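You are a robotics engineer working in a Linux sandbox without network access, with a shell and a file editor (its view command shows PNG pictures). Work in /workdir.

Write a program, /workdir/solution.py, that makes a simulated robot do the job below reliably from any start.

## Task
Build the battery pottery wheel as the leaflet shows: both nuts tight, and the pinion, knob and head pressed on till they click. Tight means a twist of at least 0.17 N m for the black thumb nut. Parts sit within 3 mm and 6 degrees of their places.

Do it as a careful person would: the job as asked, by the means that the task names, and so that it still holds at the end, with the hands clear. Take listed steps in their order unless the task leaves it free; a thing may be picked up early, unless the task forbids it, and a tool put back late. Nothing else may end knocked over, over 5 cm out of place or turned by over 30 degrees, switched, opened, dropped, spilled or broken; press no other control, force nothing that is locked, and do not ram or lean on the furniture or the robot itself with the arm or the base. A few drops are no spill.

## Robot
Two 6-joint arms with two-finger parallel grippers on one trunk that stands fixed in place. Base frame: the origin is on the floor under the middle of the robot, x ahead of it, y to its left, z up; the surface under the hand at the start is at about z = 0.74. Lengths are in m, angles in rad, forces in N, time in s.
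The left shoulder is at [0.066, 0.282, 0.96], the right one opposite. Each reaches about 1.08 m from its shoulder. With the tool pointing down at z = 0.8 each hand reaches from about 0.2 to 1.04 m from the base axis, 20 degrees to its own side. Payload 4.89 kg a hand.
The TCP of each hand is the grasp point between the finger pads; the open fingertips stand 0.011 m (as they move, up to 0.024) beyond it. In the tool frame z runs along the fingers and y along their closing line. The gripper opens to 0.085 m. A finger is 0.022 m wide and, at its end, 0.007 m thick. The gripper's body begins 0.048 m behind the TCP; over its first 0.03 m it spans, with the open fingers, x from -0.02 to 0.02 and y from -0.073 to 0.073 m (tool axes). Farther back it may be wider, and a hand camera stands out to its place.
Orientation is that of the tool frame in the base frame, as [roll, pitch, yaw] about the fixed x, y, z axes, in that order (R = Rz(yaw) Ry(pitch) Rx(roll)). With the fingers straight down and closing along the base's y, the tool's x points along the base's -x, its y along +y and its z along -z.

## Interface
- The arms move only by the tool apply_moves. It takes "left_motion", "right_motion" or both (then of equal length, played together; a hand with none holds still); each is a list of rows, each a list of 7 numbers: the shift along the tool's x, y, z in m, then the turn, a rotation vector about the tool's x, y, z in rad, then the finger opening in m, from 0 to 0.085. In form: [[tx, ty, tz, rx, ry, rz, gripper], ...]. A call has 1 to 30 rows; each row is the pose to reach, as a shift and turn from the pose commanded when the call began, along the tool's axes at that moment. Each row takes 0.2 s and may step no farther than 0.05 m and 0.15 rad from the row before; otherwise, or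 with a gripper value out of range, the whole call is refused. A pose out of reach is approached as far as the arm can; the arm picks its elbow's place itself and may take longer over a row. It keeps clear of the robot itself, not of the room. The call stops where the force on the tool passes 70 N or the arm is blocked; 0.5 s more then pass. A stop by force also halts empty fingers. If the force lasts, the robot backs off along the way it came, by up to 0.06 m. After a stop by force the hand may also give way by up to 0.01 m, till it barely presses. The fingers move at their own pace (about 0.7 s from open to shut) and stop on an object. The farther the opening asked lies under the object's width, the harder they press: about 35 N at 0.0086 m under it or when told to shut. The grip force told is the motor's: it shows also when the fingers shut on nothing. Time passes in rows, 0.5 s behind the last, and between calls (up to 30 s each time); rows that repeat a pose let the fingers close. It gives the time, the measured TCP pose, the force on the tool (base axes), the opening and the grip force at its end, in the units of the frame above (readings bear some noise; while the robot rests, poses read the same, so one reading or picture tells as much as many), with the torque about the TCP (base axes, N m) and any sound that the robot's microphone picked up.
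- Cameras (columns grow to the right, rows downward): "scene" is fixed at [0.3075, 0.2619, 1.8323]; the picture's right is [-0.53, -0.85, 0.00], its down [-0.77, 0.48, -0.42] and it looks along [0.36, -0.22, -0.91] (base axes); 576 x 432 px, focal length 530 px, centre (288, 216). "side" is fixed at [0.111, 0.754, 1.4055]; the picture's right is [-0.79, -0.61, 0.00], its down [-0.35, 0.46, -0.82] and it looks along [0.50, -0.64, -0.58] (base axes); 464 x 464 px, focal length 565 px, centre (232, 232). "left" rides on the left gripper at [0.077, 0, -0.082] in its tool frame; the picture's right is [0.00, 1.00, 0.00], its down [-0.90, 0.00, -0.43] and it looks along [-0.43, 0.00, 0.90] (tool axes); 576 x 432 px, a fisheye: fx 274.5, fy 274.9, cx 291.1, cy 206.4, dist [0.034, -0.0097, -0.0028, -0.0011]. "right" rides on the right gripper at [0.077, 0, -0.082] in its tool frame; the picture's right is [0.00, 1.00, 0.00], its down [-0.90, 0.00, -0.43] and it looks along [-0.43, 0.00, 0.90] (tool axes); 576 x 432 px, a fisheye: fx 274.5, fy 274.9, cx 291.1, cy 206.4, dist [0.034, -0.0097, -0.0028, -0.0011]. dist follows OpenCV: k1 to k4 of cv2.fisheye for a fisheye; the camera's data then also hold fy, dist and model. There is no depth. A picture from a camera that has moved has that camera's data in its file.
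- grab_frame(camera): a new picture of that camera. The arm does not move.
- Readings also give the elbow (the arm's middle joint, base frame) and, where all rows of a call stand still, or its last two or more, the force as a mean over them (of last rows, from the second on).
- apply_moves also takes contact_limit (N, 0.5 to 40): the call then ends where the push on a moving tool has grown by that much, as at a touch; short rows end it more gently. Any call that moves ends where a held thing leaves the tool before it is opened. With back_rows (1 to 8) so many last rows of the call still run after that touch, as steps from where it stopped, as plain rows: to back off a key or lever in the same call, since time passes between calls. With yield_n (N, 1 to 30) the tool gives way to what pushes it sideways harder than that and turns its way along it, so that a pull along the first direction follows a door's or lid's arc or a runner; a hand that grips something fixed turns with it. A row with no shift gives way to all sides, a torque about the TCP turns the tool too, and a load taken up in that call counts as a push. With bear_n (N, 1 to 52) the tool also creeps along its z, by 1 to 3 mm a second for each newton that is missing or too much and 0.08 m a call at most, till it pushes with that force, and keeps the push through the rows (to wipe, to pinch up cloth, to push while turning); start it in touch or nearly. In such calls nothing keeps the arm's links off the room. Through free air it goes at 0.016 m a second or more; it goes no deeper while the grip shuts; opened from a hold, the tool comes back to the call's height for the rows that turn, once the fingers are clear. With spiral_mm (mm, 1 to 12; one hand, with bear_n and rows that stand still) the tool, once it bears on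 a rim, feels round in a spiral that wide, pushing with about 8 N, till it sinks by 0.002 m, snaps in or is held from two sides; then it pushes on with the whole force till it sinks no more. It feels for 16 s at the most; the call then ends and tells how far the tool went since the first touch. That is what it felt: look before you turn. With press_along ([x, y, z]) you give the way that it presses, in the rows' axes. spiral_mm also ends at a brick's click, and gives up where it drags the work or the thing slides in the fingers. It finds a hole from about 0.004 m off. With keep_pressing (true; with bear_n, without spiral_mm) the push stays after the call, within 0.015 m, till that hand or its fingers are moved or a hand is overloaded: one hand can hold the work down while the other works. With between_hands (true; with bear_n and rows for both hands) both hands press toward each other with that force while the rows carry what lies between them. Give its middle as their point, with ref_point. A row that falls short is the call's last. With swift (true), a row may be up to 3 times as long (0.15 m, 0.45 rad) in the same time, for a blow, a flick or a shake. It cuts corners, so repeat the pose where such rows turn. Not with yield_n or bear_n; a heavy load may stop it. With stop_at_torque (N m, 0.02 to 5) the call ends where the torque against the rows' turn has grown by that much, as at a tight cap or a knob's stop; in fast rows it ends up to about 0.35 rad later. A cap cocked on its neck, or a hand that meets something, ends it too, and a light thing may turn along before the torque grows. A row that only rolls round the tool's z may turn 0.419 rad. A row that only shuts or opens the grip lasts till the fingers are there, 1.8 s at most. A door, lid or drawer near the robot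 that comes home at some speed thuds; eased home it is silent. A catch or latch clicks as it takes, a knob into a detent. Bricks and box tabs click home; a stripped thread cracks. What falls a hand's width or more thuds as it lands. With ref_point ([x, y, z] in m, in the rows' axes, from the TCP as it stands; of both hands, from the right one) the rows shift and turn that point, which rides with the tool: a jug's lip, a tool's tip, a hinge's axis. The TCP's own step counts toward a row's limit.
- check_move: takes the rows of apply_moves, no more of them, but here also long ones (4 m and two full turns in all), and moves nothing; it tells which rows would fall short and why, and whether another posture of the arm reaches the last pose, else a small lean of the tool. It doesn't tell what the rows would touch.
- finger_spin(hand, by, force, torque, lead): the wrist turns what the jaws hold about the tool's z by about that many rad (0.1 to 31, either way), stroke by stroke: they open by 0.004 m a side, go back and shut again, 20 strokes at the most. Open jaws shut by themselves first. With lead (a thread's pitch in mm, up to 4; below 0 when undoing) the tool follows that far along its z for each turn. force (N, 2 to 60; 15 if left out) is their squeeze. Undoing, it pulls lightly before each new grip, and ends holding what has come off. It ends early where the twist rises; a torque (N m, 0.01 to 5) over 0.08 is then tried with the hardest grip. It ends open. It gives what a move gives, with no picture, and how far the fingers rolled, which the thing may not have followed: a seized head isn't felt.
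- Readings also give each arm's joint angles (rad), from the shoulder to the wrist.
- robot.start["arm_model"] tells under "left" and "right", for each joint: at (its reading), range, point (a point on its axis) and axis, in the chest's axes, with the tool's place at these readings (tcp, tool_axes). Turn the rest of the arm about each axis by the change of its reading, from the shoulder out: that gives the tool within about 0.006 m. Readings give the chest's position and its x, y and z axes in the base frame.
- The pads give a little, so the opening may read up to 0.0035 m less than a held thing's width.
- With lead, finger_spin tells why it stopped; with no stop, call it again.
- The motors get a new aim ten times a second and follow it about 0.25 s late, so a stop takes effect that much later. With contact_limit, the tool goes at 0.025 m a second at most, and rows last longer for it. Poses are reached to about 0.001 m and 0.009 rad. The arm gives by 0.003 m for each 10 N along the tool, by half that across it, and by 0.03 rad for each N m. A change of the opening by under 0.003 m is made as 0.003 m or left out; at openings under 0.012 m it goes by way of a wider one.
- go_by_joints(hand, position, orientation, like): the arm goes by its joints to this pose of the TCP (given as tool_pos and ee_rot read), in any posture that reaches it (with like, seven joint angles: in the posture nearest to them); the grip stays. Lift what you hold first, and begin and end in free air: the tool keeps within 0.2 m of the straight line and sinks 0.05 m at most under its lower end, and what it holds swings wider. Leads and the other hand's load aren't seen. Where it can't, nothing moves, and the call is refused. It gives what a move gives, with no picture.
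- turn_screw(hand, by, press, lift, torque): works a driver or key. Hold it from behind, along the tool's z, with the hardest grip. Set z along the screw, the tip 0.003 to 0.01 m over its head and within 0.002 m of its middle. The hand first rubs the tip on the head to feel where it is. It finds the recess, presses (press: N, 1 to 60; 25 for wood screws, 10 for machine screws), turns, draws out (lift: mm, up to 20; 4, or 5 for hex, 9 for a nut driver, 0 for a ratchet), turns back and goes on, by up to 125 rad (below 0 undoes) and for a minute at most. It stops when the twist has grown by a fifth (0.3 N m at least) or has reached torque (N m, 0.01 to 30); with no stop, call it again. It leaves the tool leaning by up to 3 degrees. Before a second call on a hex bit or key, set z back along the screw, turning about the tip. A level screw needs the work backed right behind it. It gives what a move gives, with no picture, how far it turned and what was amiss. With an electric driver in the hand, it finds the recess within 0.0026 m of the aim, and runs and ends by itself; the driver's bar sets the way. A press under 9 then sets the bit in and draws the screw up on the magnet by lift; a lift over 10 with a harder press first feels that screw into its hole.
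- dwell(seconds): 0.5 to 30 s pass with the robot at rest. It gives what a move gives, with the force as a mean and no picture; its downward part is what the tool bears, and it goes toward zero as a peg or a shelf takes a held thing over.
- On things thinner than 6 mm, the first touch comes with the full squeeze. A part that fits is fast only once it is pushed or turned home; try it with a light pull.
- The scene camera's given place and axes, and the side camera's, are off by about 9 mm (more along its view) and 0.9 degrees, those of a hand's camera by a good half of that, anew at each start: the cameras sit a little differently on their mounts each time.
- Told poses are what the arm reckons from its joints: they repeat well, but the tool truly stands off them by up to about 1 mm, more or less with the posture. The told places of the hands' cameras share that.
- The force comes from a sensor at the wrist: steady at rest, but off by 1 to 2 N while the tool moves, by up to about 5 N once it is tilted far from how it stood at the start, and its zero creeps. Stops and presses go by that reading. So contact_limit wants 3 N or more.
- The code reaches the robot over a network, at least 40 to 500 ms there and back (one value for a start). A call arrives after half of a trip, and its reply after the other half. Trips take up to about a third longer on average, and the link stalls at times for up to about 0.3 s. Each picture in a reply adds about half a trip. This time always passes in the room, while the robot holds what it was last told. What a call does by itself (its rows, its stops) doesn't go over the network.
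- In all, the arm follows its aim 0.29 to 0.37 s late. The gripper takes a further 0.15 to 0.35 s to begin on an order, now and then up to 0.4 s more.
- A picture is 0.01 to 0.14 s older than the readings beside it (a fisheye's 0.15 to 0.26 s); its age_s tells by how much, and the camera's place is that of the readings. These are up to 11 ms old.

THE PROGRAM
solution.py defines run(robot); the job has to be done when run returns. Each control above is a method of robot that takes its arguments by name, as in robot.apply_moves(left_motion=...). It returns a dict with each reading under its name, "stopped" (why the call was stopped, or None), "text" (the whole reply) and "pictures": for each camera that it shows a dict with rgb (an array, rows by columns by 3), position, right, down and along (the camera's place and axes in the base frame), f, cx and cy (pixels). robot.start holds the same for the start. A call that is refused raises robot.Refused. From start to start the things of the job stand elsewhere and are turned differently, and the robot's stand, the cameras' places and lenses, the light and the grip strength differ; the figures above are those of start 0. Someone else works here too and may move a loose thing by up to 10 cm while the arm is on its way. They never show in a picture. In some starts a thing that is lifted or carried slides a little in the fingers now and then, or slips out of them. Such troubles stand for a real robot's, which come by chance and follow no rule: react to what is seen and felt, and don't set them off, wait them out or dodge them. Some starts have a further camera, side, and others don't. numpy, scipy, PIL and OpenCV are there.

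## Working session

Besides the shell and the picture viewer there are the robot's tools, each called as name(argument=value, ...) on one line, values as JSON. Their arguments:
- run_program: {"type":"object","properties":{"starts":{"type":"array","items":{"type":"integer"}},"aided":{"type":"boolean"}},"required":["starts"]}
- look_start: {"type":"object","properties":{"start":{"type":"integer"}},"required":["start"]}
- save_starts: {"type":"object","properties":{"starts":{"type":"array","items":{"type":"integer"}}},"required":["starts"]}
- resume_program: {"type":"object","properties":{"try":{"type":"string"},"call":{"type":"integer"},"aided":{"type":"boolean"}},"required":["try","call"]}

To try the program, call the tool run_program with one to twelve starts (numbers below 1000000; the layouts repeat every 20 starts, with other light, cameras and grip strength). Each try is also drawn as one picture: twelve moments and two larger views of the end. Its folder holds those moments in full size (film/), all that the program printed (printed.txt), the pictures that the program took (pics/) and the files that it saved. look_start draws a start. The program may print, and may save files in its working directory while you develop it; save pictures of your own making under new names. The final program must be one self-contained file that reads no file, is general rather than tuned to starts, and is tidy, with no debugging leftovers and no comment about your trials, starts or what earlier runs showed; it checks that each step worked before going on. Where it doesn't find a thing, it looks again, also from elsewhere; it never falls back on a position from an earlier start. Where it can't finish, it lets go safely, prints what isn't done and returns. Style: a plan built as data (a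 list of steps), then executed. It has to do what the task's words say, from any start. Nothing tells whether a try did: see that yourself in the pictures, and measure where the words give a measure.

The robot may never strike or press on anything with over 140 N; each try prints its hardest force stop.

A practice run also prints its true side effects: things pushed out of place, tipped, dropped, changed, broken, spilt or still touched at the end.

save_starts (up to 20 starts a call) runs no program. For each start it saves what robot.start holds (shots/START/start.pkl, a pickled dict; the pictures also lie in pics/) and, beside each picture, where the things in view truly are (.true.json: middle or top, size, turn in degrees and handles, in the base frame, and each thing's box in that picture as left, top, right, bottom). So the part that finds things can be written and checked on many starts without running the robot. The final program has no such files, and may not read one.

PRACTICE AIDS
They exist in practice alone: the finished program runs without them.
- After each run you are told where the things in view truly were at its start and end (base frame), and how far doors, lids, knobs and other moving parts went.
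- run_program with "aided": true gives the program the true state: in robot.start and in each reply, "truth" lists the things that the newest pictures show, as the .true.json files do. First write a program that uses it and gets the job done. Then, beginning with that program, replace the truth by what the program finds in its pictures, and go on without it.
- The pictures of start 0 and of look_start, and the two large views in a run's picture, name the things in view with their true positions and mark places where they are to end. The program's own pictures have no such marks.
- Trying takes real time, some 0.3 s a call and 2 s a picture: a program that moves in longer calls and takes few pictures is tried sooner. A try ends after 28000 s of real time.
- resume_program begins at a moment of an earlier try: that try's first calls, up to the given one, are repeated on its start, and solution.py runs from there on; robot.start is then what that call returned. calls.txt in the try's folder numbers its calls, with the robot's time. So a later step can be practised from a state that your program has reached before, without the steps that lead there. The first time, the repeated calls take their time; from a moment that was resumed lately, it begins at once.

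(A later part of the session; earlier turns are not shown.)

```bash
cd /workdir; cat dev/src/70_builder.py 2>/dev/null || cat dev/src/70*
```

```text
# ---------------------------------------------------------------- doing the job

TRIES = 10
CARRY_HEIGHT = 0.08         # over the table; clears every loose part
PUSH_FIT = 22               # N; with much more, a part slides in the fingers
NUT_TORQUE = 0.24
NUT_RUN = 38                # rad that a nut turns from the top of its stud until it is tight


class Builder:
    def __init__(self, robot):
        self.robot = robot
        self.hands = [Hand(robot, name) for name in ('left', 'right')]
        self.bench = Bench()
        self.setbacks = 0       # in the present step

    # Moving about.

    def travel(self, hand, target):
        """Goes to a pose by the lowest way that is clear, with the other hand out of the way."""
        for other in self.hands:
            if other is not hand and target is not hand.rest and apart(other.pose, other.rest) > 0.02:
                self.travel(other, other.rest)
        points, ends, opening = self.bench.points(), (hand.pose, target), max(hand.opening, hand.width)
        leaning = max(pose[2, 2] for pose in ends) > -np.cos(20 * DEG)

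        def way_at(height):
            corners = [raised(pose, height - pose[2, 3]) for pose in ends]
            corners[1:1] = [plumb(corner) for corner in corners if leaning]
            corners = [hand.nearest_reached(corner) for corner in corners]
            return corners, corners[:1] + [pose for a, b in zip(corners, corners[1:]) for pose in hand.between(a, b, 0.015)]

        def underside(pose):
            under_load = over_table(hand.load.part.bounds, pose @ hand.load.held) if hand.load else 1
            return min(over_table(gripper(opening) + CAMERA_AND_WRIST, pose), under_load)

        lowest, best = max(pose[2, 3] for pose in ends), (-np.inf, None)
        if leaning or apart(*ends) > 0.015:
            lowest += max(0, CARRY_HEIGHT - min(map(underside, way_at(lowest)[1])))
        for height in lowest + np.arange(0, 0.2, 0.02):
            corners, way = way_at(height)
            best = max(best, (min(hand.free_room(pose, points) for pose in way), corners), key=lambda choice: choice[0])
            if best[0] > 15 * MM:
                break
        stops = [*best[1], target]
        hand.go(*[stop for stop, before in zip(stops, [hand.pose] + stops) if norm(stop - before) > 1e-6] or [target],
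                step=0.028 if hand.load else 0.047)

    def look_from(self, hand, pose):
        """A view from a pose, or from as near to it as the hand can safely come."""
        points, pose = self.bench.points(), hand.nearest_reached(pose)
        while hand.free_room(pose, points) < (8 if hand.load else 15) * MM and pose[2, 3] < TABLE + 0.35:
            pose = hand.nearest_reached(raised(pose, 0.01))
        self.travel(hand, pose)
        return hand.look()

    # Looking.

    def sweep(self, hand, shift=0.0):
        """Views of a hand's half of the table from high up."""
        hand.opening = WIDE_OPEN
        return [self.look_from(hand, frame((x - shift, (y - 2 * shift) * hand.side, 1.04), tool_axes(5 * shift)))
                for x, y in ((0.57, 0.4), (0.78, 0.4), (0.78, 0.12), (0.57, 0.12))]

    def inspect(self, point, distance):
        """Views of a point from three sides."""
        hand = min(self.hands, key=lambda hand: norm(hand.shoulder - point) + 0.1 * (apart(hand.pose, hand.rest) < 0.02))
        hand.opening = WIDE_OPEN
        return [self.look_from(hand, backed(frame(point, tool_axes(hand.outward(point) + turn * DEG)), distance))
                for turn in (-85, 0, 85)]

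    def calibrate(self, hand, views):
        """Finds how the hand's camera sits on its mount, with further views of the chassis from three sides."""
        middle = raised(self.bench.loose[CHASSIS], 15 * MM)[:3, 3]
        for turn, lean in ((-75, -10), (0, 20), (75, 0)):
            axes = tool_axes(hand.outward(middle) + turn * DEG, lean * DEG)
            views.append(self.look_from(hand, frame(middle - axes @ [-0.018, 0, 0.117], axes)))
        pose, support = fit(views, [(CHASSIS.solids, self.bench.loose[CHASSIS])], [0.01, 0.01, MM, 0, 0, 0.1],
                            reaches=(10, 8, 6, 4, 3, 2, 1.5, 1, 1), mount_spread=[0.005, 0.005, 0.01, 0.012, 0.012, 0.012])
        note('calibrated', hand.name, support, inv(views[0].told) @ views[0].pose, pose[2, 3] - TABLE)
        if support < 0.4:
            raise Trouble('the chassis did not stay where it was seen')
        error = pose[2, 3] - TABLE
        hand.mount, hand.height_error = inv(views[0].told) @ views[0].pose, hand.height_error + error
        hand.pose, self.bench.loose[CHASSIS] = raised(hand.pose, -error), raised(pose, -error)
        for view in views:
            view.pose = raised(view.pose, -error)

    def survey(self):
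        """Calibrates both cameras and finds everything on the table."""
        bench, views = self.bench, []
        for hand in self.hands:
            for attempt in range(3):
                own = self.sweep(hand, 0.03 * attempt)
                bench.table = table_outline(views + own)
                bench.loose.pop(CHASSIS, None)
                bench.find_standing(own, [part for part in (CHASSIS, LEAFLET) if part not in bench.loose])
                if CHASSIS in bench.loose and self.attempt(self.calibrate, hand, own):
                    break
            else:
                raise Hopeless('the chassis was not found')
            views += own
        bench.table = table_outline(views)
        bench.loose.pop(LEAFLET, None)
        bench.find_standing(views, [LEAFLET])
        for _ in range(2):
            bench.find_standing(views, bench.missing())
        self.attempt(self.track_down, views)

    def hunt(self, views, near):
        """Takes a close look at each trace of a missing part that the views show."""
        bench = self.bench
        if CHASSIS not in bench.loose:
            bench.find_standing(views, [CHASSIS])
        for part in bench.missing() if CHASSIS in bench.loose else ():
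            for rating, pose in bench.traces(views, part, 3, near, 0.2)[:2] if part not in bench.loose else ():
                if rating > LIKELY / 3 and part not in bench.loose:
                    point = carry(pose, part.core)
                    bench.identify(self.inspect(point, 0.085 + part.radius), part, point[:2])
                    bench.enter([(rating, pose, part)], 2 * LIKELY)

    def track_down(self, views, near=None):
        """Looks for what is missing, and for what the views show to have left its place."""
        self.hunt(views, near)
        if self.bench.forget_gone(views):
            self.hunt(views, near)

    def search(self, wanted):
        """Looks all over the table and on the wheel, if need be from several places, until the wanted things are known."""
        bench = self.bench
        for attempt in range(4):
            if not set(wanted) & set(bench.missing()):
                return
            if attempt == 1 and CHASSIS in bench.loose:
                middle = bench.loose[CHASSIS][:3, 3]
                self.track_down(self.inspect(middle, 0.17), middle[:2])
            else:
                self.track_down([view for hand in self.hands for view in self.sweep(hand, 0.02 * attempt)])
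        for part in set(wanted) & set(bench.missing()):
            raise Hopeless(f'the {part.name} was not found')

    # Handling.

    def take(self, part, way):
        """Looks at a part from close by, grips it and measures how it sits in the fingers."""
        bench, hand, known = self.bench, way.hand, self.bench.loose[part]
        hand.opening = way.width + way.play
        self.travel(hand, hand.nearest_reached(clear_of(part, known, way.pick, way.width)))
        view = hand.look()
        rating, pose = bench.sight([view], part, 0.005, reaches=WIDE_REACHES) if standing(known) else bench.sight([view], part, MM)
        note('see ' + part.name, rating, inv(known) @ pose, show=(view, part, pose))
        if rating < (SURE if standing(known) else LIKELY) / 2 ** self.setbacks:
            raise Lost(part, bench.loose.pop(part))
        turns = part.keyed or not standing(known)
        grip = (pose @ inv(known) if turns else frame((pose - known)[:3, 3])) @ way.pick
        del bench.loose[part]
        hand.move(backed(clear_of(part, pose, grip, way.width), -HOVER / 2), grip, contact_limit=6)
        if norm((hand.measured - grip)[:3, 3]) > 2.5 * MM:
            raise Lost(part, pose)
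        hand.set_opening(0)
        if abs(hand.width - way.width) > 3.5 * MM:
            raise Lost(part, pose)
        view = hand.look()
        pose = fit([view], [(part.solids, pose)], freedom(part, pose, MM, 0.03), bench.around(part, pose))[0]
        hand.load = Load(part, inv(hand.pose) @ pose, hand.width, grip if standing(known) else way.place)
        note('held', 0.0, hand.width, hand.load.held, show=(view, part, pose))

    def release(self, hand):
        load, hand.load = hand.load, None
        hand.set_opening(load.width + FINGER_ROOM)
        hand.withdraw(clear_of(load.part, hand.measured @ load.held, hand.measured, load.width))

    def put_down(self, hand):
        """Puts the held part on the table."""
        load = hand.load
        self.travel(hand, hand.nearest_reached(raised(load.place, 25 * MM)))
        hand.move(raised(load.place, 15 * MM), raised(load.place, -10 * MM), contact_limit=5)
        pose = hand.measured @ load.held
        note('put down', pose[:3, 3] * 1000, float(lean_of(pose) / DEG))
        self.release(hand)
        if lean_of(pose) > 12 * DEG or load.skewed:
            raise Lost(load.part, pose)
        self.bench.loose[load.part] = upright(*pose[:2, 3], TABLE, yaw_of(pose))

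    def follow_slide(self, hand, view):
        """Measures whether the held part has slid down in the fingers, and allows for that."""
        part, pose = hand.load.part, hand.pose @ hand.load.held
        others = self.bench.around(part, pose)
        colour_match(view, part, pose, others)
        fits = [fit([view], [(part.solids, raised(pose, -slide * MM))], [0, 0, 0.003, 0, 0, 0], others) for slide in (0, 3, 6)]
        found, support = max(fits, key=lambda result: result[1])
        note('load', *[x for f, s in fits for x in (s, (f[2, 3] - pose[2, 3]) * 1000)], show=(view, part, found))
        if found[2, 3] < pose[2, 3] - 1.5 * MM and support > 0.12:
            hand.load.held = inv(hand.pose) @ found

    # Putting a part in.

    def way_to_seat(self, step, source):
        points, seat = self.bench.points([step.part]), self.bench.seat(step)
        return cheapest(upright_way(hand, step.part, source, seat, step.rise, lean, points)
                        for hand in self.hands for lean in step.leans)

    def line_up(self, hand, step, place):
        """Brings the held part over its seat; gives the seat as it is measured from there."""
        bench, load, views = self.bench, hand.load, []
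        for aside in (step.part.radius + 5 * MM, 0):
            over = raised(bench.seat(step, place @ load.held), step.rise) @ inv(load.held)
            if aside:
                views.append(self.look_from(hand, frame(-aside * plumb(over)[:3, 0]) @ raised(over, 15 * MM)))
            else:
                self.travel(hand, hand.nearest_reached(over))
                views.append(hand.look())
            self.follow_slide(hand, views[-1])
            views[-1].screens.append((step.part.solids, hand.pose @ load.held))
            if step.part is not COVER or views[-1].shows(carry(bench.loose[CHASSIS], CHASSIS.cloud)).mean() > 0.25:
                bench.check_wheel(views)
        if step.onto is not CHASSIS:
            pose = bench.pose_of(step.onto)
            pose = fit(views, [(step.onto.solids, pose)], freedom(step.onto, pose, 0.3 * MM, 0.005), bench.around(step.onto, pose))[0]
            note('onto', inv(bench.pose_of(step.onto)) @ pose)
            bench.mounted[step.onto] = inv(bench.loose[CHASSIS]) @ pose
        seat = bench.seat(step, hand.pose @ load.held)
        hand.move(raised(seat, step.rise - GAP / 2) @ inv(load.held), contact_limit=8)
        return seat

    def lower(self, hand, step, seat):
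        """Lowers the held part onto its seat and, if it catches on something, works it in."""
        def height():
            return (hand.measured @ hand.load.held)[2, 3] - seat[2, 3]

        def press(force, **options):
            hand.bear([hand.pose] * (6 if force > 12 else 4), force, **options)

        def twist():
            reach = 2 * DEG if part.keyed else (part.period or 30) * DEG / 2
            axis = frame(seat[:3, 3])
            hand.bear([axis @ upright(0, 0, 0, share * reach) @ inv(axis) @ hand.pose
                       for share in (0.5, 1, 0.5, 0, -0.5, -1, -0.5, 0)], 6)

        part = step.part
        if not hand.move(raised(seat, -6 * MM) @ inv(hand.load.held), contact_limit=8, step=3 * MM):
            raise Trouble(f'the {part.name} met nothing in its place')
        note('down', inv(seat) @ hand.measured @ hand.load.held)
        remedies = [lambda: press(12), lambda: self.follow_slide(hand, hand.look()), twist,
                    lambda: press(PUSH_FIT if step.finish == 'click' else 12), lambda: press(12, spiral_mm=3)]
        for remedy in remedies:
            if height() > step.slack:
                remedy()
                note('felt', inv(seat) @ hand.measured @ hand.load.held, hand.heard)
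        if height() > (step.rise - GAP - 2 * MM if step.finish == 'click' else step.slack):
            hand.withdraw(raised(hand.measured, step.rise - height()))
            raise Trouble(f'the {part.name} did not go in')

    def click(self, hand, part, seat):
        """Presses a part on until it clicks: in the grip, and if that slips, with the fingertips."""
        if 'snap' not in hand.heard:
            hand.bear([hand.pose] * 6, PUSH_FIT)
        note('pressed', hand.heard)
        self.release(hand)
        if 'snap' not in hand.heard:
            axes = hand.pose[:3, :3]
            corner = (-11 * MM * np.sign(np.round(axes[2, 0], 1)), 0, tip_reach(0))
            touch = frame(carry(seat, (0, 0, part.height)) - axes @ corner, axes)
            hand.set_opening(0)
            hand.move(raised(touch, 10 * MM), raised(touch, -3 * MM), contact_limit=6)
            for force in (20, 30, 40):
                if 'snap' not in hand.heard:
                    hand.bear([hand.pose] * 6, force)
                    note('pressed', force, hand.heard)
            hand.withdraw(raised(touch, HOVER))
            hand.set_opening(part.handles[0].width * MM + FINGER_ROOM)
        if 'snap' not in hand.heard:
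            raise Lost(part, seat)

    def spin(self, hand, turn):
        """Turns a nut by the fingers; gives how far they rolled."""
        hand.read(self.robot.finger_spin(hand=hand.name, by=turn, force=20, lead=float(np.sign(turn)),
                                         torque=NUT_TORQUE if turn > 0 else 2 * NUT_TORQUE))
        hand.pose = hand.measured
        note('spun', hand.reply['fingers rolled'], hand.reply['stopped'], hand.width, hand.reply[f'{hand.name}_finger_force'])
        return abs(float(hand.reply['fingers rolled']))

    def tighten(self, hand, part, seat):
        """Runs a nut down its stud and tightens it."""
        width, hand.load, rolled = hand.load.width, None, 0
        while rolled < 2 * NUT_RUN:
            rolled += self.spin(hand, 25)
            if hand.reply['stopped']:
                break
        tight = 'torque asked for' in hand.reply['text'] and rolled > 0.65 * NUT_RUN
        hand.opening = hand.width
        hand.withdraw(clear_of(part, seat, hand.pose, width))
        if not tight:
            raise Lost(part, seat)

    def unscrew(self, hand):
        """Takes the gripped nut off its stud."""
        load, hand.load = hand.load, None
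        for _ in range(4):
            self.spin(hand, -25)
            if hand.width < load.width + 2 * MM:
                hand.load = load
                return
        hand.opening = hand.width
        raise Hopeless('a nut is stuck on its stud')

    def finish(self, hand, step, seat):
        """Takes the held part from over its seat into it, lets go and checks that it is there."""
        bench, part = self.bench, step.part
        hand.heard = ''
        self.lower(hand, step, seat)
        if step.finish == 'set':
            self.release(hand)
        else:
            {'click': self.click, 'tighten': self.tighten}[step.finish](hand, part, seat)
        view = hand.look()
        bench.mounted[part] = inv(bench.loose[CHASSIS]) @ seat
        if not bench.sight_wheel([view]):
            if step.finish == 'set':
                del bench.mounted[part]
            raise Lost(CHASSIS, bench.loose.pop(CHASSIS))
        rating, pose = bench.sight([view], part, 0.002)
        support = fit([view], [(part.solids, pose)], freedom(part, pose, 0.002), bench.around(part, pose), reaches=(1,))[1]
        note('placed', rating, support, inv(bench.pose_of(part)) @ pose, show=(view, part, pose))
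        if (rating > LIKELY / 2 or support > 0.25) and bench.lined_up(step, pose, 2.5 * MM, DEG):
            bench.mounted[part] = inv(bench.loose[CHASSIS]) @ pose
        elif step.finish == 'set':
            del bench.mounted[part]
            raise Lost(part, seat)

    def restand(self, step, on_stud):
        """Stands a part up at a place from which a hand can take it to its seat."""
        bench, part = self.bench, step.part
        source, points = bench.loose[part], bench.points([part])

        def suits(pose):
            if lean_of(pose) < part.rights * DEG + 0.01:
                return self.way_to_seat(step, upright(*pose[:2, 3], TABLE, yaw_of(pose))).cost < np.inf
            return any(grip_cost(hand, pose @ hold, width, 0.04, points) < np.inf
                       for width, hold in righting_holds(part, tuple(pose[2, :3].round(3))) for hand in self.hands)

        choices = ([(0, part.handles[0].width * MM, hold) for hold in grips(part, np.eye(4), 0)] if on_stud
                   else holds(part, source))
        way = way_to_table(self.hands, part, source, choices, bench.spots(part, source), points, suits)
        if way.cost == np.inf:
            raise Hopeless(f'no hand can take the {part.name} to its place')
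        note('relay', part.name, way.hand.name, way.width, way.play, np.degrees(np.arccos(-way.pick[2, 2])), np.degrees(np.arccos(-way.place[2, 2])), way.place[:3, 3] * 1000)
        self.take(part, way)
        way.hand.load.place = way.place
        if on_stud:
            self.unscrew(way.hand)
        self.put_down(way.hand)

    def pull_wheel(self, seat):
        """Draws the wheel a little nearer, by the cover's boss or by a pillar."""
        bench, chassis = self.bench, self.bench.loose[CHASSIS]
        handles = ([(COVER, bench.pose_of(COVER))] if COVER in bench.mounted else
                   [(PILLAR, chassis @ frame((x * MM, y * MM, 0))) for x, y in STUDS])
        others, points = bench.points([CHASSIS, *bench.mounted]), bench.points([COVER] * (COVER in bench.mounted))
        hand = min(self.hands, key=lambda hand: norm(hand.shoulder - seat[:3, 3]))
        for turn in (0, 25, -25, 50, -50):
            shift = frame(rot([0, 0, hand.outward(seat[:3, 3]) + turn * DEG]) @ (-0.03, 0, 0))
            way = cheapest(upright_way(hand, part, pose, pose, 0, lean, points) for part, pose in handles for lean in LEANS)
            if way.cost < np.inf and clearance(CHASSIS.bounds, shift @ chassis, others) > 4 * MM:
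                hand.opening = way.width + FINGER_ROOM
                self.travel(hand, hand.nearest_reached(backed(way.pick, 0.055)))
                bench.check_wheel([hand.look()])
                grip = bench.loose[CHASSIS] @ inv(chassis) @ way.pick
                hand.go(backed(grip, 0.045), grip, contact_limit=6)
                hand.set_opening(0)
                hand.move(shift @ grip, contact_limit=15)
                bench.loose[CHASSIS] = frame((*(hand.measured - grip)[:2, 3], 0)) @ bench.loose[CHASSIS]
                hand.set_opening(way.width + FINGER_ROOM)
                hand.withdraw(backed(hand.pose, 0.055))
                bench.check_wheel([hand.look()])
                return
        raise Hopeless('the wheel stands out of reach')

    def advance(self, step):
        """Does whatever comes next toward a step."""
        bench, part = self.bench, step.part
        self.search([CHASSIS, part])
        source = bench.loose[part]
        seat = bench.seat(step, source)
        height = source[2, 3] - seat[2, 3]
        entered = bench.lined_up(step, source, 4 * MM, 20 * DEG) and -4 * MM < height < step.rise
        if entered:
            bench.loose[part] = raised(seat, height)
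        there = self.way_to_seat(step, seat)
        if entered and step.finish == 'set' and height < step.slack and bench.lined_up(step, source, 2.5 * MM, 6 * DEG):
            del bench.loose[part]
            bench.mounted[part] = inv(bench.loose[CHASSIS]) @ seat
        elif there.cost == np.inf:
            self.pull_wheel(seat)
        elif entered and (step.finish == 'click' or step.finish == 'set' and self.setbacks % 2):
            there.pick = raised(there.place, height)
            self.take(part, there)
            self.finish(there.hand, step, seat)
        elif not standing(source) or (way := self.way_to_seat(step, source)).cost == np.inf:
            self.restand(step, entered and step.finish == 'tighten')
        else:
            if part is COVER:       # once it is held, it hides the wheel
                bench.check_wheel([self.look_from(way.hand, raised(way.place, step.rise))])
            note('way', part.name, way.hand.name, way.cost, np.arccos(-way.pick[2, 2]))
            self.take(part, way)
            self.finish(way.hand, step, self.line_up(way.hand, step, way.place))

    # Troubles.

    def free_hands(self):
        """Puts down what the hands hold and draws them back from the work."""
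        for hand in self.hands:
            if hand.load:
                self.put_down(hand)
            elif hand.opening == 0 or hand.pose[2, 3] < TABLE + 0.15:
                hand.set_opening(max(hand.opening, hand.width + FINGER_ROOM))
                hand.withdraw(backed(hand.measured, 0.05))

    def attempt(self, action, *arguments):
        """Tries an action. After a trouble, frees the hands and looks for what went astray."""
        troubles = []
        while len(troubles) < 4:
            try:
                if not troubles:
                    action(*arguments)
                    return True
                self.free_hands()
                lost = [trouble for trouble in troubles if isinstance(trouble, Lost)]
                for near in [trouble.near for trouble in lost[-1:]]:
                    self.track_down(self.inspect(np.array([*near, TABLE]), 0.2), near)
                return False
            except Trouble as trouble:
                note('TROUBLE', trouble)
                troubles.append(trouble)
        raise Hopeless(str(troubles[-1]))

    def carry_out(self, step):
        self.setbacks = 0
        for _ in range(TRIES):
            self.setbacks += not self.attempt(self.advance, step)
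            if step.part in self.bench.mounted:
                return
        raise Hopeless(f'the {step.part.name} could not be put in')

    def stand_back(self):
        try:
            self.free_hands()
            for hand in self.hands:
                self.travel(hand, hand.rest)
        except (Trouble, self.robot.Refused) as reason:
            print(f'The hands could not be cleared: {reason}')


def run(robot):
    builder = Builder(robot)
    try:
        builder.survey()
        for step in PLAN:
            builder.carry_out(step)
    except Exception as reason:     # whatever it was, the hands must let go
        note('STOP', repr(reason), __import__('traceback').format_exc()[-60:], open('trace.txt', 'w').write(__import__('traceback').format_exc()))
        left = [step.part.name for step in PLAN if step.part not in builder.bench.mounted]
        print(f'Stopped: {reason}. Not put in: {", ".join(left)}.')
    else:
        print('The pottery wheel is built.')
    builder.stand_back()
```

```bash
cd /workdir; cat dev/src/10* dev/src/20*
```

```text
"""Builds the battery pottery wheel in the order of its leaflet.

The job is the list PLAN. Every part has a solid model, which is matched to the
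pictures of the hand cameras to find the part on the table, in the fingers and
in its place. Models and PLAN are written in mm and degrees, all else in m and rad.
"""
from dataclasses import dataclass
from functools import lru_cache
from itertools import product

import cv2
import numpy as np
from numpy.linalg import inv, norm
from scipy.ndimage import maximum_filter
from scipy.spatial import cKDTree
from scipy.spatial.transform import Rotation

MM = 0.001
DEG = np.pi / 180
TABLE = 0.74


# ---------------------------------------------------------------- poses

def rot(vector):
    return cv2.Rodrigues(np.array(vector, float))[0]


def turn_of(pose):
    return Rotation.from_matrix(pose[:3, :3]).as_rotvec()


def frame(position=(0, 0, 0), axes=np.eye(3)):
    pose = np.eye(4)
    pose[:3, :3], pose[:3, 3] = axes, position
    return pose


def upright(x, y, z, yaw=0.0):
    return frame((x, y, z), rot([0, 0, yaw]))


def nudge(step):
    return frame(step[:3], rot(step[3:]))


def raised(pose, height):
    return frame((0, 0, height)) @ pose


def backed(tool, distance):
    return tool @ frame((0, 0, -distance))


def carry(pose, points):
    return np.asarray(points) @ pose[:3, :3].T + pose[:3, 3]


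def yaw_of(pose):
    return np.arctan2(pose[1, 0], pose[0, 0])


def lean_of(pose):
    return np.arccos(np.clip(pose[2, 2], -1, 1))


def standing(pose):
    """Whether a pose is upright on the table."""
    return lean_of(pose) < 1e-3 and abs(pose[2, 3] - TABLE) < 1e-4


def apart(a, b):
    """Distance between two poses in the plane of the table."""
    return norm(a[:2, 3] - b[:2, 3])


def wrap(angle, period=2 * np.pi):
    return (angle + period / 2) % period - period / 2


def unit(vectors):
    return vectors / np.maximum(norm(vectors, axis=-1, keepdims=True), 1e-12)


def line(a, b, step):
    return np.linspace(a, b, int(norm(np.subtract(b, a)) / step) + 2)


def lattice(low, high, step):
    """A grid of points that fills a box, as an array with the coordinates last."""
    return np.stack(np.meshgrid(*[np.arange(a, b + 1e-9, step) for a, b in zip(low, high)], indexing='ij'), -1)


# ---------------------------------------------------------------- solids

class Lathe:
    """A solid of revolution about a vertical axis, given by its (radius, height) profile."""

    def __init__(self, colour, profile, at=(0, 0)):
        self.colour = colour
        self.profile = np.array(profile, float) * MM
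        self.at = np.array([*at, 0.0]) * MM

    def hit(self, eye, rays, up):
        """Distance along each ray to the surface, and how far the surface faces up there."""
        (x, y, z), (dx, dy, dz) = eye - self.at, rays.T
        best, level = np.full(len(rays), np.inf), np.zeros(len(rays))
        for (r0, z0), (r1, z1) in zip(self.profile, self.profile[1:]):
            if z0 == z1:
                t = (z0 - z) / dz
                r = np.hypot(x + t * dx, y + t * dy)
                found = [(t, (r - r0) * (r - r1) <= 0)]
            else:
                slope = (r1 - r0) / (z1 - z0)
                r = r0 + slope * (z - z0)
                a = dx * dx + dy * dy - (slope * dz) ** 2
                b = x * dx + y * dy - r * slope * dz
                square = b * b - a * (x * x + y * y - r * r)
                root = np.sqrt(np.maximum(square, 0))
                found = [(t, (square > 0) & ((z + t * dz - z0) * (z + t * dz - z1) <= 0))
                         for t in ((root - b) / a, (-root - b) / a)]
            for t, inside in found:
                nearer = np.flatnonzero(inside & (t > 0) & (t < best))
                if len(nearer):
                    best[nearer] = t[nearer]
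                    outward = unit((x, y) + t[nearer, None] * rays[nearer, :2]) @ up[:2]
                    level[nearer] = ((z1 - z0) * outward + (r0 - r1) * up[2]) / np.hypot(r1 - r0, z1 - z0)
        return best, level

    def curves(self, eye, step):
        """The edges and the silhouette as they are seen from the eye."""
        x, y, z = eye - self.at
        for r, height in np.unique(self.profile, axis=0):
            if r > 0:
                a = np.linspace(0, 2 * np.pi, max(12, int(2 * np.pi * r / step)) + 1)
                yield self.at + np.c_[r * np.cos(a), r * np.sin(a), np.full_like(a, height)]
        for (r0, z0), (r1, z1) in zip(self.profile, self.profile[1:]):
            if z1 > z0:
                cosine = (r0 + (r1 - r0) * (z - z0) / (z1 - z0)) / (np.hypot(x, y) + 1e-9)
                for side in (-1, 1) if abs(cosine) < 1 else ():
                    a = np.arctan2(y, x) + side * np.arccos(cosine)
                    ends = [[(r + 2e-5) * np.cos(a), (r + 2e-5) * np.sin(a), h] for r, h in ((r0, z0), (r1, z1))]
                    yield self.at + line(*ends, step)


class Gear(Lathe):
    """A toothed disc with one tooth on its x axis. The teeth are taken as flat, at half its thickness."""
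    THICKNESS, LEVEL, FOOT, TIP = 8.0, 4.4, 2.55, 0.75       # the last two are half widths of a tooth

    def __init__(self, colour, teeth, root, tip):
        super().__init__(colour, [(0, 0), (root, 0), (root, self.THICKNESS), (0, self.THICKNESS)])
        tooth = np.array([root - 1j * self.FOOT, tip - 1j * self.TIP, tip + 1j * self.TIP, root + 1j * self.FOOT]) * MM
        rim = np.outer(np.exp(2j * np.pi * np.arange(teeth + 1) / teeth), tooth).ravel()[:-3]
        self.rim = np.c_[rim.real, rim.imag, np.full(len(rim), self.LEVEL * MM)]
        self.pitch, self.flank = 2 * np.pi / teeth, (np.angle(tooth[2:]), abs(tooth[2:]))

    def hit(self, eye, rays, up):
        best, level = super().hit(eye, rays, up)
        t = (self.LEVEL * MM - eye[2]) / rays[:, 2]
        x, y = eye[:2, None] + t * rays[:, :2].T
        nearer = (t > 0) & (t < best) & (np.hypot(x, y) < np.interp(abs(wrap(np.arctan2(y, x), self.pitch)), *self.flank))
        best[nearer], level[nearer] = t[nearer], 0.5
        return best, level

    def curves(self, eye, step):
        yield from super().curves(eye, step)
        yield np.concatenate([line(a, b, 1.5 * step)[:-1] for a, b in zip(self.rim, self.rim[1:])] + [self.rim[-1:]])


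class Prism:
    """A prism on a convex, counter-clockwise outline, with its top drawn in by `inset` (one figure, or x and y)."""

    def __init__(self, colour, corners, bottom, top, inset=0):
        self.colour = colour
        corners, ones = np.array(corners, float), np.ones(len(corners))
        outward = unit(np.roll(corners, -1, 0) - corners) @ [[0, -1], [1, 0]]
        previous = np.roll(outward, 1, 0)
        mitre = (outward + previous) / (1 + (outward * previous).sum(1, keepdims=True))
        self.rims = np.c_[corners, bottom * ones] * MM, np.c_[corners - mitre * inset, top * ones] * MM
        walls = unit(np.c_[outward * (top - bottom), (outward ** 2 * inset).sum(1)])
        self.normals = np.r_[walls, [[0, 0, -1], [0, 0, 1]]]
        self.offsets = np.r_[(walls * self.rims[0]).sum(1), -bottom * MM, top * MM]

    def hit(self, eye, rays, up):
        rate = self.normals @ rays.T + 1e-15
        t = (self.offsets - self.normals @ eye)[:, None] / rate
        enter, leave = np.where(rate < 0, t, 0), np.where(rate > 0, t, np.inf).min(0)
        face, enter = enter.argmax(0), enter.max(0)
        return np.where(enter < leave, enter, np.inf), (self.normals @ up)[face]

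    def curves(self, eye, step):
        for rim in self.rims:
            yield from (line(a, b, step) for a, b in zip(rim, np.roll(rim, -1, 0)))
        yield from (line(a, b, step) for a, b in zip(*self.rims))

    def distance(self, points):
        """How far the points lie outside; less than zero inside."""
        return (self.normals @ points.T - self.offsets[:, None]).max(0)


def rod(colour, steps, bottom=0, bore=0, at=(0, 0)):
    """A stack of cylinders, each given as (radius, top)."""
    profile = [(bore, bottom)]
    for radius, top in steps:
        profile += [(radius, profile[-1][1]), (radius, top)]
    profile.append((bore, profile[-1][1]))
    return Lathe(colour, profile + profile[:1] * (bore > 0), at)


def box(colour, x, y, length, width, bottom, top, inset=0):
    corners = [(x + i * length / 2, y + j * width / 2) for i, j in ((-1, -1), (1, -1), (1, 1), (-1, 1))]
    return Prism(colour, corners, bottom, top, inset)


def pocket(colour, x, y, length, width, bottom, top, wall=2.1):
    return [side for s in (-1, 1) for side in (
        box(colour, x + s * (length + wall) / 2, y, wall, width + 2 * wall, bottom, top),
        box(colour, x, y + s * (width + wall) / 2, length + 2 * wall, wall, bottom, top))]


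def cast(scene, eye, rays):
    """Follows rays into a list of (solids, pose).

    Gives for each the distance, the number of the solid met (-1 for none) and how far it faces up there.
    """
    depth, which, level = np.full(len(rays), np.inf), np.full(len(rays), -1), np.ones(len(rays))
    number = 0
    for solids, pose in scene:
        local_eye, local_rays = carry(inv(pose), eye), rays @ pose[:3, :3] + 1e-12
        for solid in solids:
            t, flat = solid.hit(local_eye, local_rays, pose[2, :3])
            nearer = t < depth
            depth[nearer], which[nearer], level[nearer] = t[nearer], number, flat[nearer]
            number += 1
    return depth, which, np.maximum(level, 0)


def surface(solids, step):
    """Points on the edges and all over the outside of the solids."""
    edges = outline(solids, np.array([0, 0, 2.0]), step)[0]
    low, high, points = edges.min(0), edges.max(0), [edges]
    points += [gear.rim * (1, 1, z / Gear.LEVEL) for gear in solids if isinstance(gear, Gear) for z in (0, Gear.THICKNESS)]
    for direction in np.r_[np.eye(3), -np.eye(3)]:
        eye = (low + high) / 2 + 5 * direction
        rays = unit(lattice(low, np.where(direction, low, high), step).reshape(-1, 3) - eye)
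        depth = cast([(solids, np.eye(4))], eye, rays)[0]
        points.append(eye + (rays * depth[:, None])[np.isfinite(depth)])
    return np.concatenate(points)


def outline(solids, eye, step):
    """Points on the edges of the solids, and the edges' directions there."""
    curves = [curve for solid in solids for curve in solid.curves(eye, step)]
    return (np.concatenate([(c[1:] + c[:-1]) / 2 for c in curves]),
            np.concatenate([unit(np.diff(c, axis=0)) for c in curves]))


# ---------------------------------------------------------------- the parts and the plan

# How each material looks on a level face, on a wall and in glare, where the table looks like WOOD.
WOOD = np.array([176, 130, 89])
COLOURS = {
    'black': ((88, 80, 72), (38, 30, 24), (110, 102, 95)), 'grey': ((109, 107, 104), (66, 62, 58), (135, 132, 128)),
    'white': ((252, 246, 238), (170, 148, 122), (290, 285, 275)), 'steel': ((183, 165, 150), (80, 73, 68), (240, 235, 230)),
    'tin': ((192, 176, 160), (113, 81, 53), (270, 262, 255)), 'brass': ((220, 168, 64), (105, 60, 8), (265, 265, 205)),
    'red': ((240, 84, 72), (135, 35, 25), (290, 125, 110)), 'orange': ((250, 130, 72), (165, 66, 24), (265, 180, 130)),
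    'yellow': ((238, 196, 60), (155, 105, 15), (280, 245, 115)), 'green': ((181, 231, 191), (99, 120, 88), (215, 265, 225)),
    'teal': ((74, 177, 172), (42, 100, 88), (115, 220, 212)), 'blue': ((83, 112, 182), (42, 55, 86), (115, 148, 220)),
    'purple': ((160, 126, 178), (125, 94, 138), (195, 160, 212)), 'hole': ((25, 35, 25),) * 3,
    'print': ((250, 244, 235), (225, 215, 200), (250, 244, 235)),
}


@dataclass(frozen=True)
class Handle:
    """A place by which the jaws can hold a part."""
    width: float
    height: float           # of its middle
    x: float = 0
    jaws: tuple = None      # allowed directions of the closing line; None is any, and x lies along it


@dataclass(eq=False)
class Part:
    name: str
    solids: list
    handles: list = ()      # the part is put in by the first of them
    tips: float = 0         # height of the fingertips over the part's foot in that grip
    period: float = 0       # turn after which the part looks the same; 0 if it is round
    reversible: bool = False        # the same when it is upside down
    rights: float = 0       # greatest tilt from which it surely falls back on its foot
    rests: tuple = (90,)    # tilts at which it stays lying

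    def __post_init__(self):
        above = np.array([0.0, 0.0, 2.0])
        edges = outline(self.solids, above, MM)[0]
        self.low, self.high = edges.min(0), edges.max(0)
        self.middle, self.height = (self.low + self.high) / 2, self.high[2]
        self.radius = norm(edges[:, :2], axis=1).max()
        self.cloud = surface(self.solids, max(4 * MM, self.radius / 16))
        self.colour = self.solids[0].colour
        self.bounds = [box(self.colour, *self.middle[:2] / MM, *(self.high - self.low)[:2] / MM, 0, self.height / MM)]
        body = outline([solid for solid in self.solids if solid.colour == self.colour], above, MM)[0]
        self.core = (body.min(0) + body.max(0)) / 2     # middle of what has the main colour

    @property
    def keyed(self):
        """Whether the part fits only when it is turned the right way."""
        return self.period > 90


def socket(radius):
    """The mouth of a hole in the underside of a part."""
    return rod('hole', [(radius, 0)], -0.05)


SPINDLE, IDLER_PIN, MOTOR_RING, CONTROL_POCKET = (-35, 0), (1.8, 17.2), (27.5, 24.05), (62, -30)
BATTERY_POCKET, PEG, STUDS = (10, -36.2), (36.3, 34.1), ((80, 45), (-80, -45))

CHASSIS = Part('chassis', [
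    box('grey', 0, 0, 190, 120, 0, 9.8), box('grey', 0, 0, 184, 114, 9.8, 13), box('grey', 0, 0, 184, 114, 13, 15, 2.3),
    *pocket('grey', *BATTERY_POCKET, 50.5, 28.5, 15, 23), box('red', 28.1, -36.2, 12.5, 25.5, 15, 15.2),
    *pocket('grey', *CONTROL_POCKET, 32.5, 26.3, 15, 21.7), rod('grey', [(16.2, 23)], 15, 13.6, MOTOR_RING),
    rod('grey', [(9, 34.3)], 15, at=SPINDLE), rod('steel', [(3.9, 65.5)], 34.3, at=SPINDLE),
    rod('steel', [(3, 57)], 15, at=IDLER_PIN),
    *[rod('grey', [(5.9, 62)], 15, at=at) for at in STUDS], *[rod('steel', [(3, 72)], 62, at=at) for at in STUDS],
], period=360)
PILLAR = Part('pillar', [rod('grey', [(5.9, 62)])], [Handle(11.8, 50)], tips=40)
CONTROL = Part('speed control', [box('blue', 0, 0, 30, 24, 0, 21.3), rod('steel', [(4.1, 50.5), (2.5, 59.5)], 21.3)],
               [Handle(24, 14, jaws=(90,)), Handle(30, 14, jaws=(0,)), Handle(8.2, 38)], tips=9, period=180, rights=30)
BATTERY = Part('battery pack', [box('white', -6, 0, 36, 26, 0, 18), box('red', 18, 0, 12, 26, 0, 18)],
               [Handle(26, 12, jaws=(90,)), Handle(48, 12, jaws=(0,))], tips=10, period=360, reversible=True, rights=35)
MOTOR = Part('motor', [rod('tin', [(12.7, 26.3)]), rod('steel', [(2.1, 36)], 26.3)],
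             [Handle(25.6, 17), Handle(25.6, 4), Handle(25.6, 23), Handle(4.2, 33)], tips=12, rights=30)
PINION = Part('pinion', [Gear('red', 10, 6.5, 11.7), rod('red', [(7.35, 16.1)], 8), socket(2.2)],
              [Handle(14.7, 13), Handle(23, 4)], tips=9.5, period=36, rights=40, rests=(115, 180))
BEARING = Part('thrust bearing', [rod('brass', [(12, 9)], bore=4.7)], [Handle(24, 5.5)], tips=2, reversible=True, rights=50)
SLEEVE = Part('spacer sleeve', [rod('black', [(7.3, 28)], bore=3.5)],
              [Handle(14.6, 18), Handle(14.6, 3), Handle(14.6, 25)], tips=15, reversible=True, rights=15)
IDLER = Part('idler gear', [Gear('yellow', 16, 13.4, 18.2), rod('yellow', [(8.1, 16.3)], 8, 3.4), socket(3.4)],
             [Handle(16, 13), Handle(36, 4)], tips=9.5, period=22.5, rights=55, rests=(90, 180))
SPINDLE_GEAR = Part('spindle gear', [Gear('white', 24, 21.4, 25.9), rod('white', [(8, 37.8), (4.9, 47)], 8), socket(4.2)],
                    [Handle(16, 26), Handle(51.5, 4)], tips=22, period=15, rights=50, rests=(118,))
COVER = Part('cover', [
    box('green', 0, 0, 190, 120, 0, 53.7), rod('green', [(16.8, 70)], 53.7, 8.8, SPINDLE),
    rod('green', [(4.6, 68)], 53.7, at=PEG), rod('hole', [(5.55, 53.8)], 53.7, at=CONTROL_POCKET),
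    *[rod('hole', [(3.7, 53.8)], 53.7, at=at) for at in STUDS],
], [Handle(34.6, 65, SPINDLE[0], (0, 15, -15, 30, -30, 45, -45))], tips=56, period=360, rights=20)
KNOB = Part('speed knob', [rod('white', [(13, 15)]), socket(2.6)], [Handle(26, 8)], tips=3, rights=40, rests=(90, 180))
NUTS = [Part('thumb nut', [rod('black', [(12.5, 13)], bore=3.3)], [Handle(25, 7)], tips=3, reversible=True, rights=45)
        for _ in STUDS]
PAN = Part('slip pan', [
    Lathe('purple', [(18.6, 0), (43, 0), (50, 27), (46.8, 27), (40.6, 3), (21.7, 3), (21.7, 13), (18.6, 13), (18.6, 0)]),
], [Handle(43.4, 11), Handle(32, 8, 30.5), Handle(6, 21, 46.5)], tips=5, rights=70, rests=(180,))
HEAD = Part('wheel head', [rod('orange', [(8, 13), (27.8, 21)]), socket(5)], [Handle(55.6, 17), Handle(16, 6)],
            tips=11.5, rights=10, rests=(33, 90, 180))
POST = Part('guide post', [rod('teal', [(9.3, 46), (5, 62)]), socket(4.9)],
            [Handle(18.6, 32), Handle(18.6, 8), Handle(10, 56)], tips=30, rights=10)
GUIDE_ARM = Part('guide arm', [
    rod('teal', [(10.5, 14)], bore=5.5),
    Prism('teal', [(8.5, -6.35), (45.2, -6.35), (55.7, -2), (55.7, 2), (45.2, 6.35), (8.5, 6.35)], 0, 11.7),
], [Handle(21, 7, 0, (90,)), Handle(12.7, 7, 28, (90,)), Handle(66, 7, 22.6, (0,))],
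    tips=3, period=360, rights=30, rests=(90, 177))
LEAFLET = Part('leaflet', [box('print', 0, 0, 272, 410, 0, 260, inset=(135, 0))], period=360)


GAP = 8 * MM                # between a held part and what it is about to meet
LEANS = (0, 8 * DEG, 16 * DEG)      # a tool that leans outward reaches farther


@dataclass(eq=False)
class Step:
    part: Part
    onto: Part              # the part that receives it
    at: tuple               # its place on the chassis
    height: float           # of its foot once it is home
    entry: float            # height at which its foot first meets something
    finish: str = 'set'     # 'set', 'click' or 'tighten'
    yaw: float = 0
    meshes: Part = None

    @property
    def seat(self):
        return upright(self.at[0] * MM, self.at[1] * MM, self.height * MM, self.yaw * DEG)

    @property
    def rise(self):
        """Height over the seat from which the part is lowered."""
        return (self.entry - self.height) * MM + GAP

    @property
    def leans(self):
        return (0,) if self.finish == 'tighten' else LEANS

    @property
    def slack(self):
        """Height over the seat below which the part has entered as far as it goes without its finish."""
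        return {'set': 2.8, 'click': 4.3, 'tighten': 9}[self.finish] * MM


TOWARD_HEAD = np.degrees(np.arctan2(SPINDLE[1] - PEG[1], SPINDLE[0] - PEG[0]))

PLAN = [
    Step(CONTROL, CHASSIS, CONTROL_POCKET, 16, 22),
    Step(BATTERY, CHASSIS, BATTERY_POCKET, 16, 23),
    Step(MOTOR, CHASSIS, MOTOR_RING, 16, 23),
    Step(PINION, MOTOR, MOTOR_RING, 44, 52, 'click'),
    Step(BEARING, CHASSIS, SPINDLE, 35, 66),
    Step(SLEEVE, CHASSIS, IDLER_PIN, 16, 59),
    Step(IDLER, CHASSIS, IDLER_PIN, 44, 59, meshes=PINION),
    Step(SPINDLE_GEAR, CHASSIS, SPINDLE, 44, 66, meshes=IDLER),
    Step(COVER, CHASSIS, (0, 0), 10.7, 91),
    Step(KNOB, CONTROL, CONTROL_POCKET, 68, 76, 'click'),
    Step(NUTS[0], CHASSIS, STUDS[0], 64.5, 72, 'tighten'),
    Step(NUTS[1], CHASSIS, STUDS[1], 64.5, 72, 'tighten'),
    Step(PAN, COVER, SPINDLE, 64.5, 91),
    Step(HEAD, SPINDLE_GEAR, SPINDLE, 82.5, 91, 'click'),
    Step(POST, COVER, PEG, 64.5, 79),
    Step(GUIDE_ARM, POST, PEG, 110.5, 127, yaw=TOWARD_HEAD),
]
```

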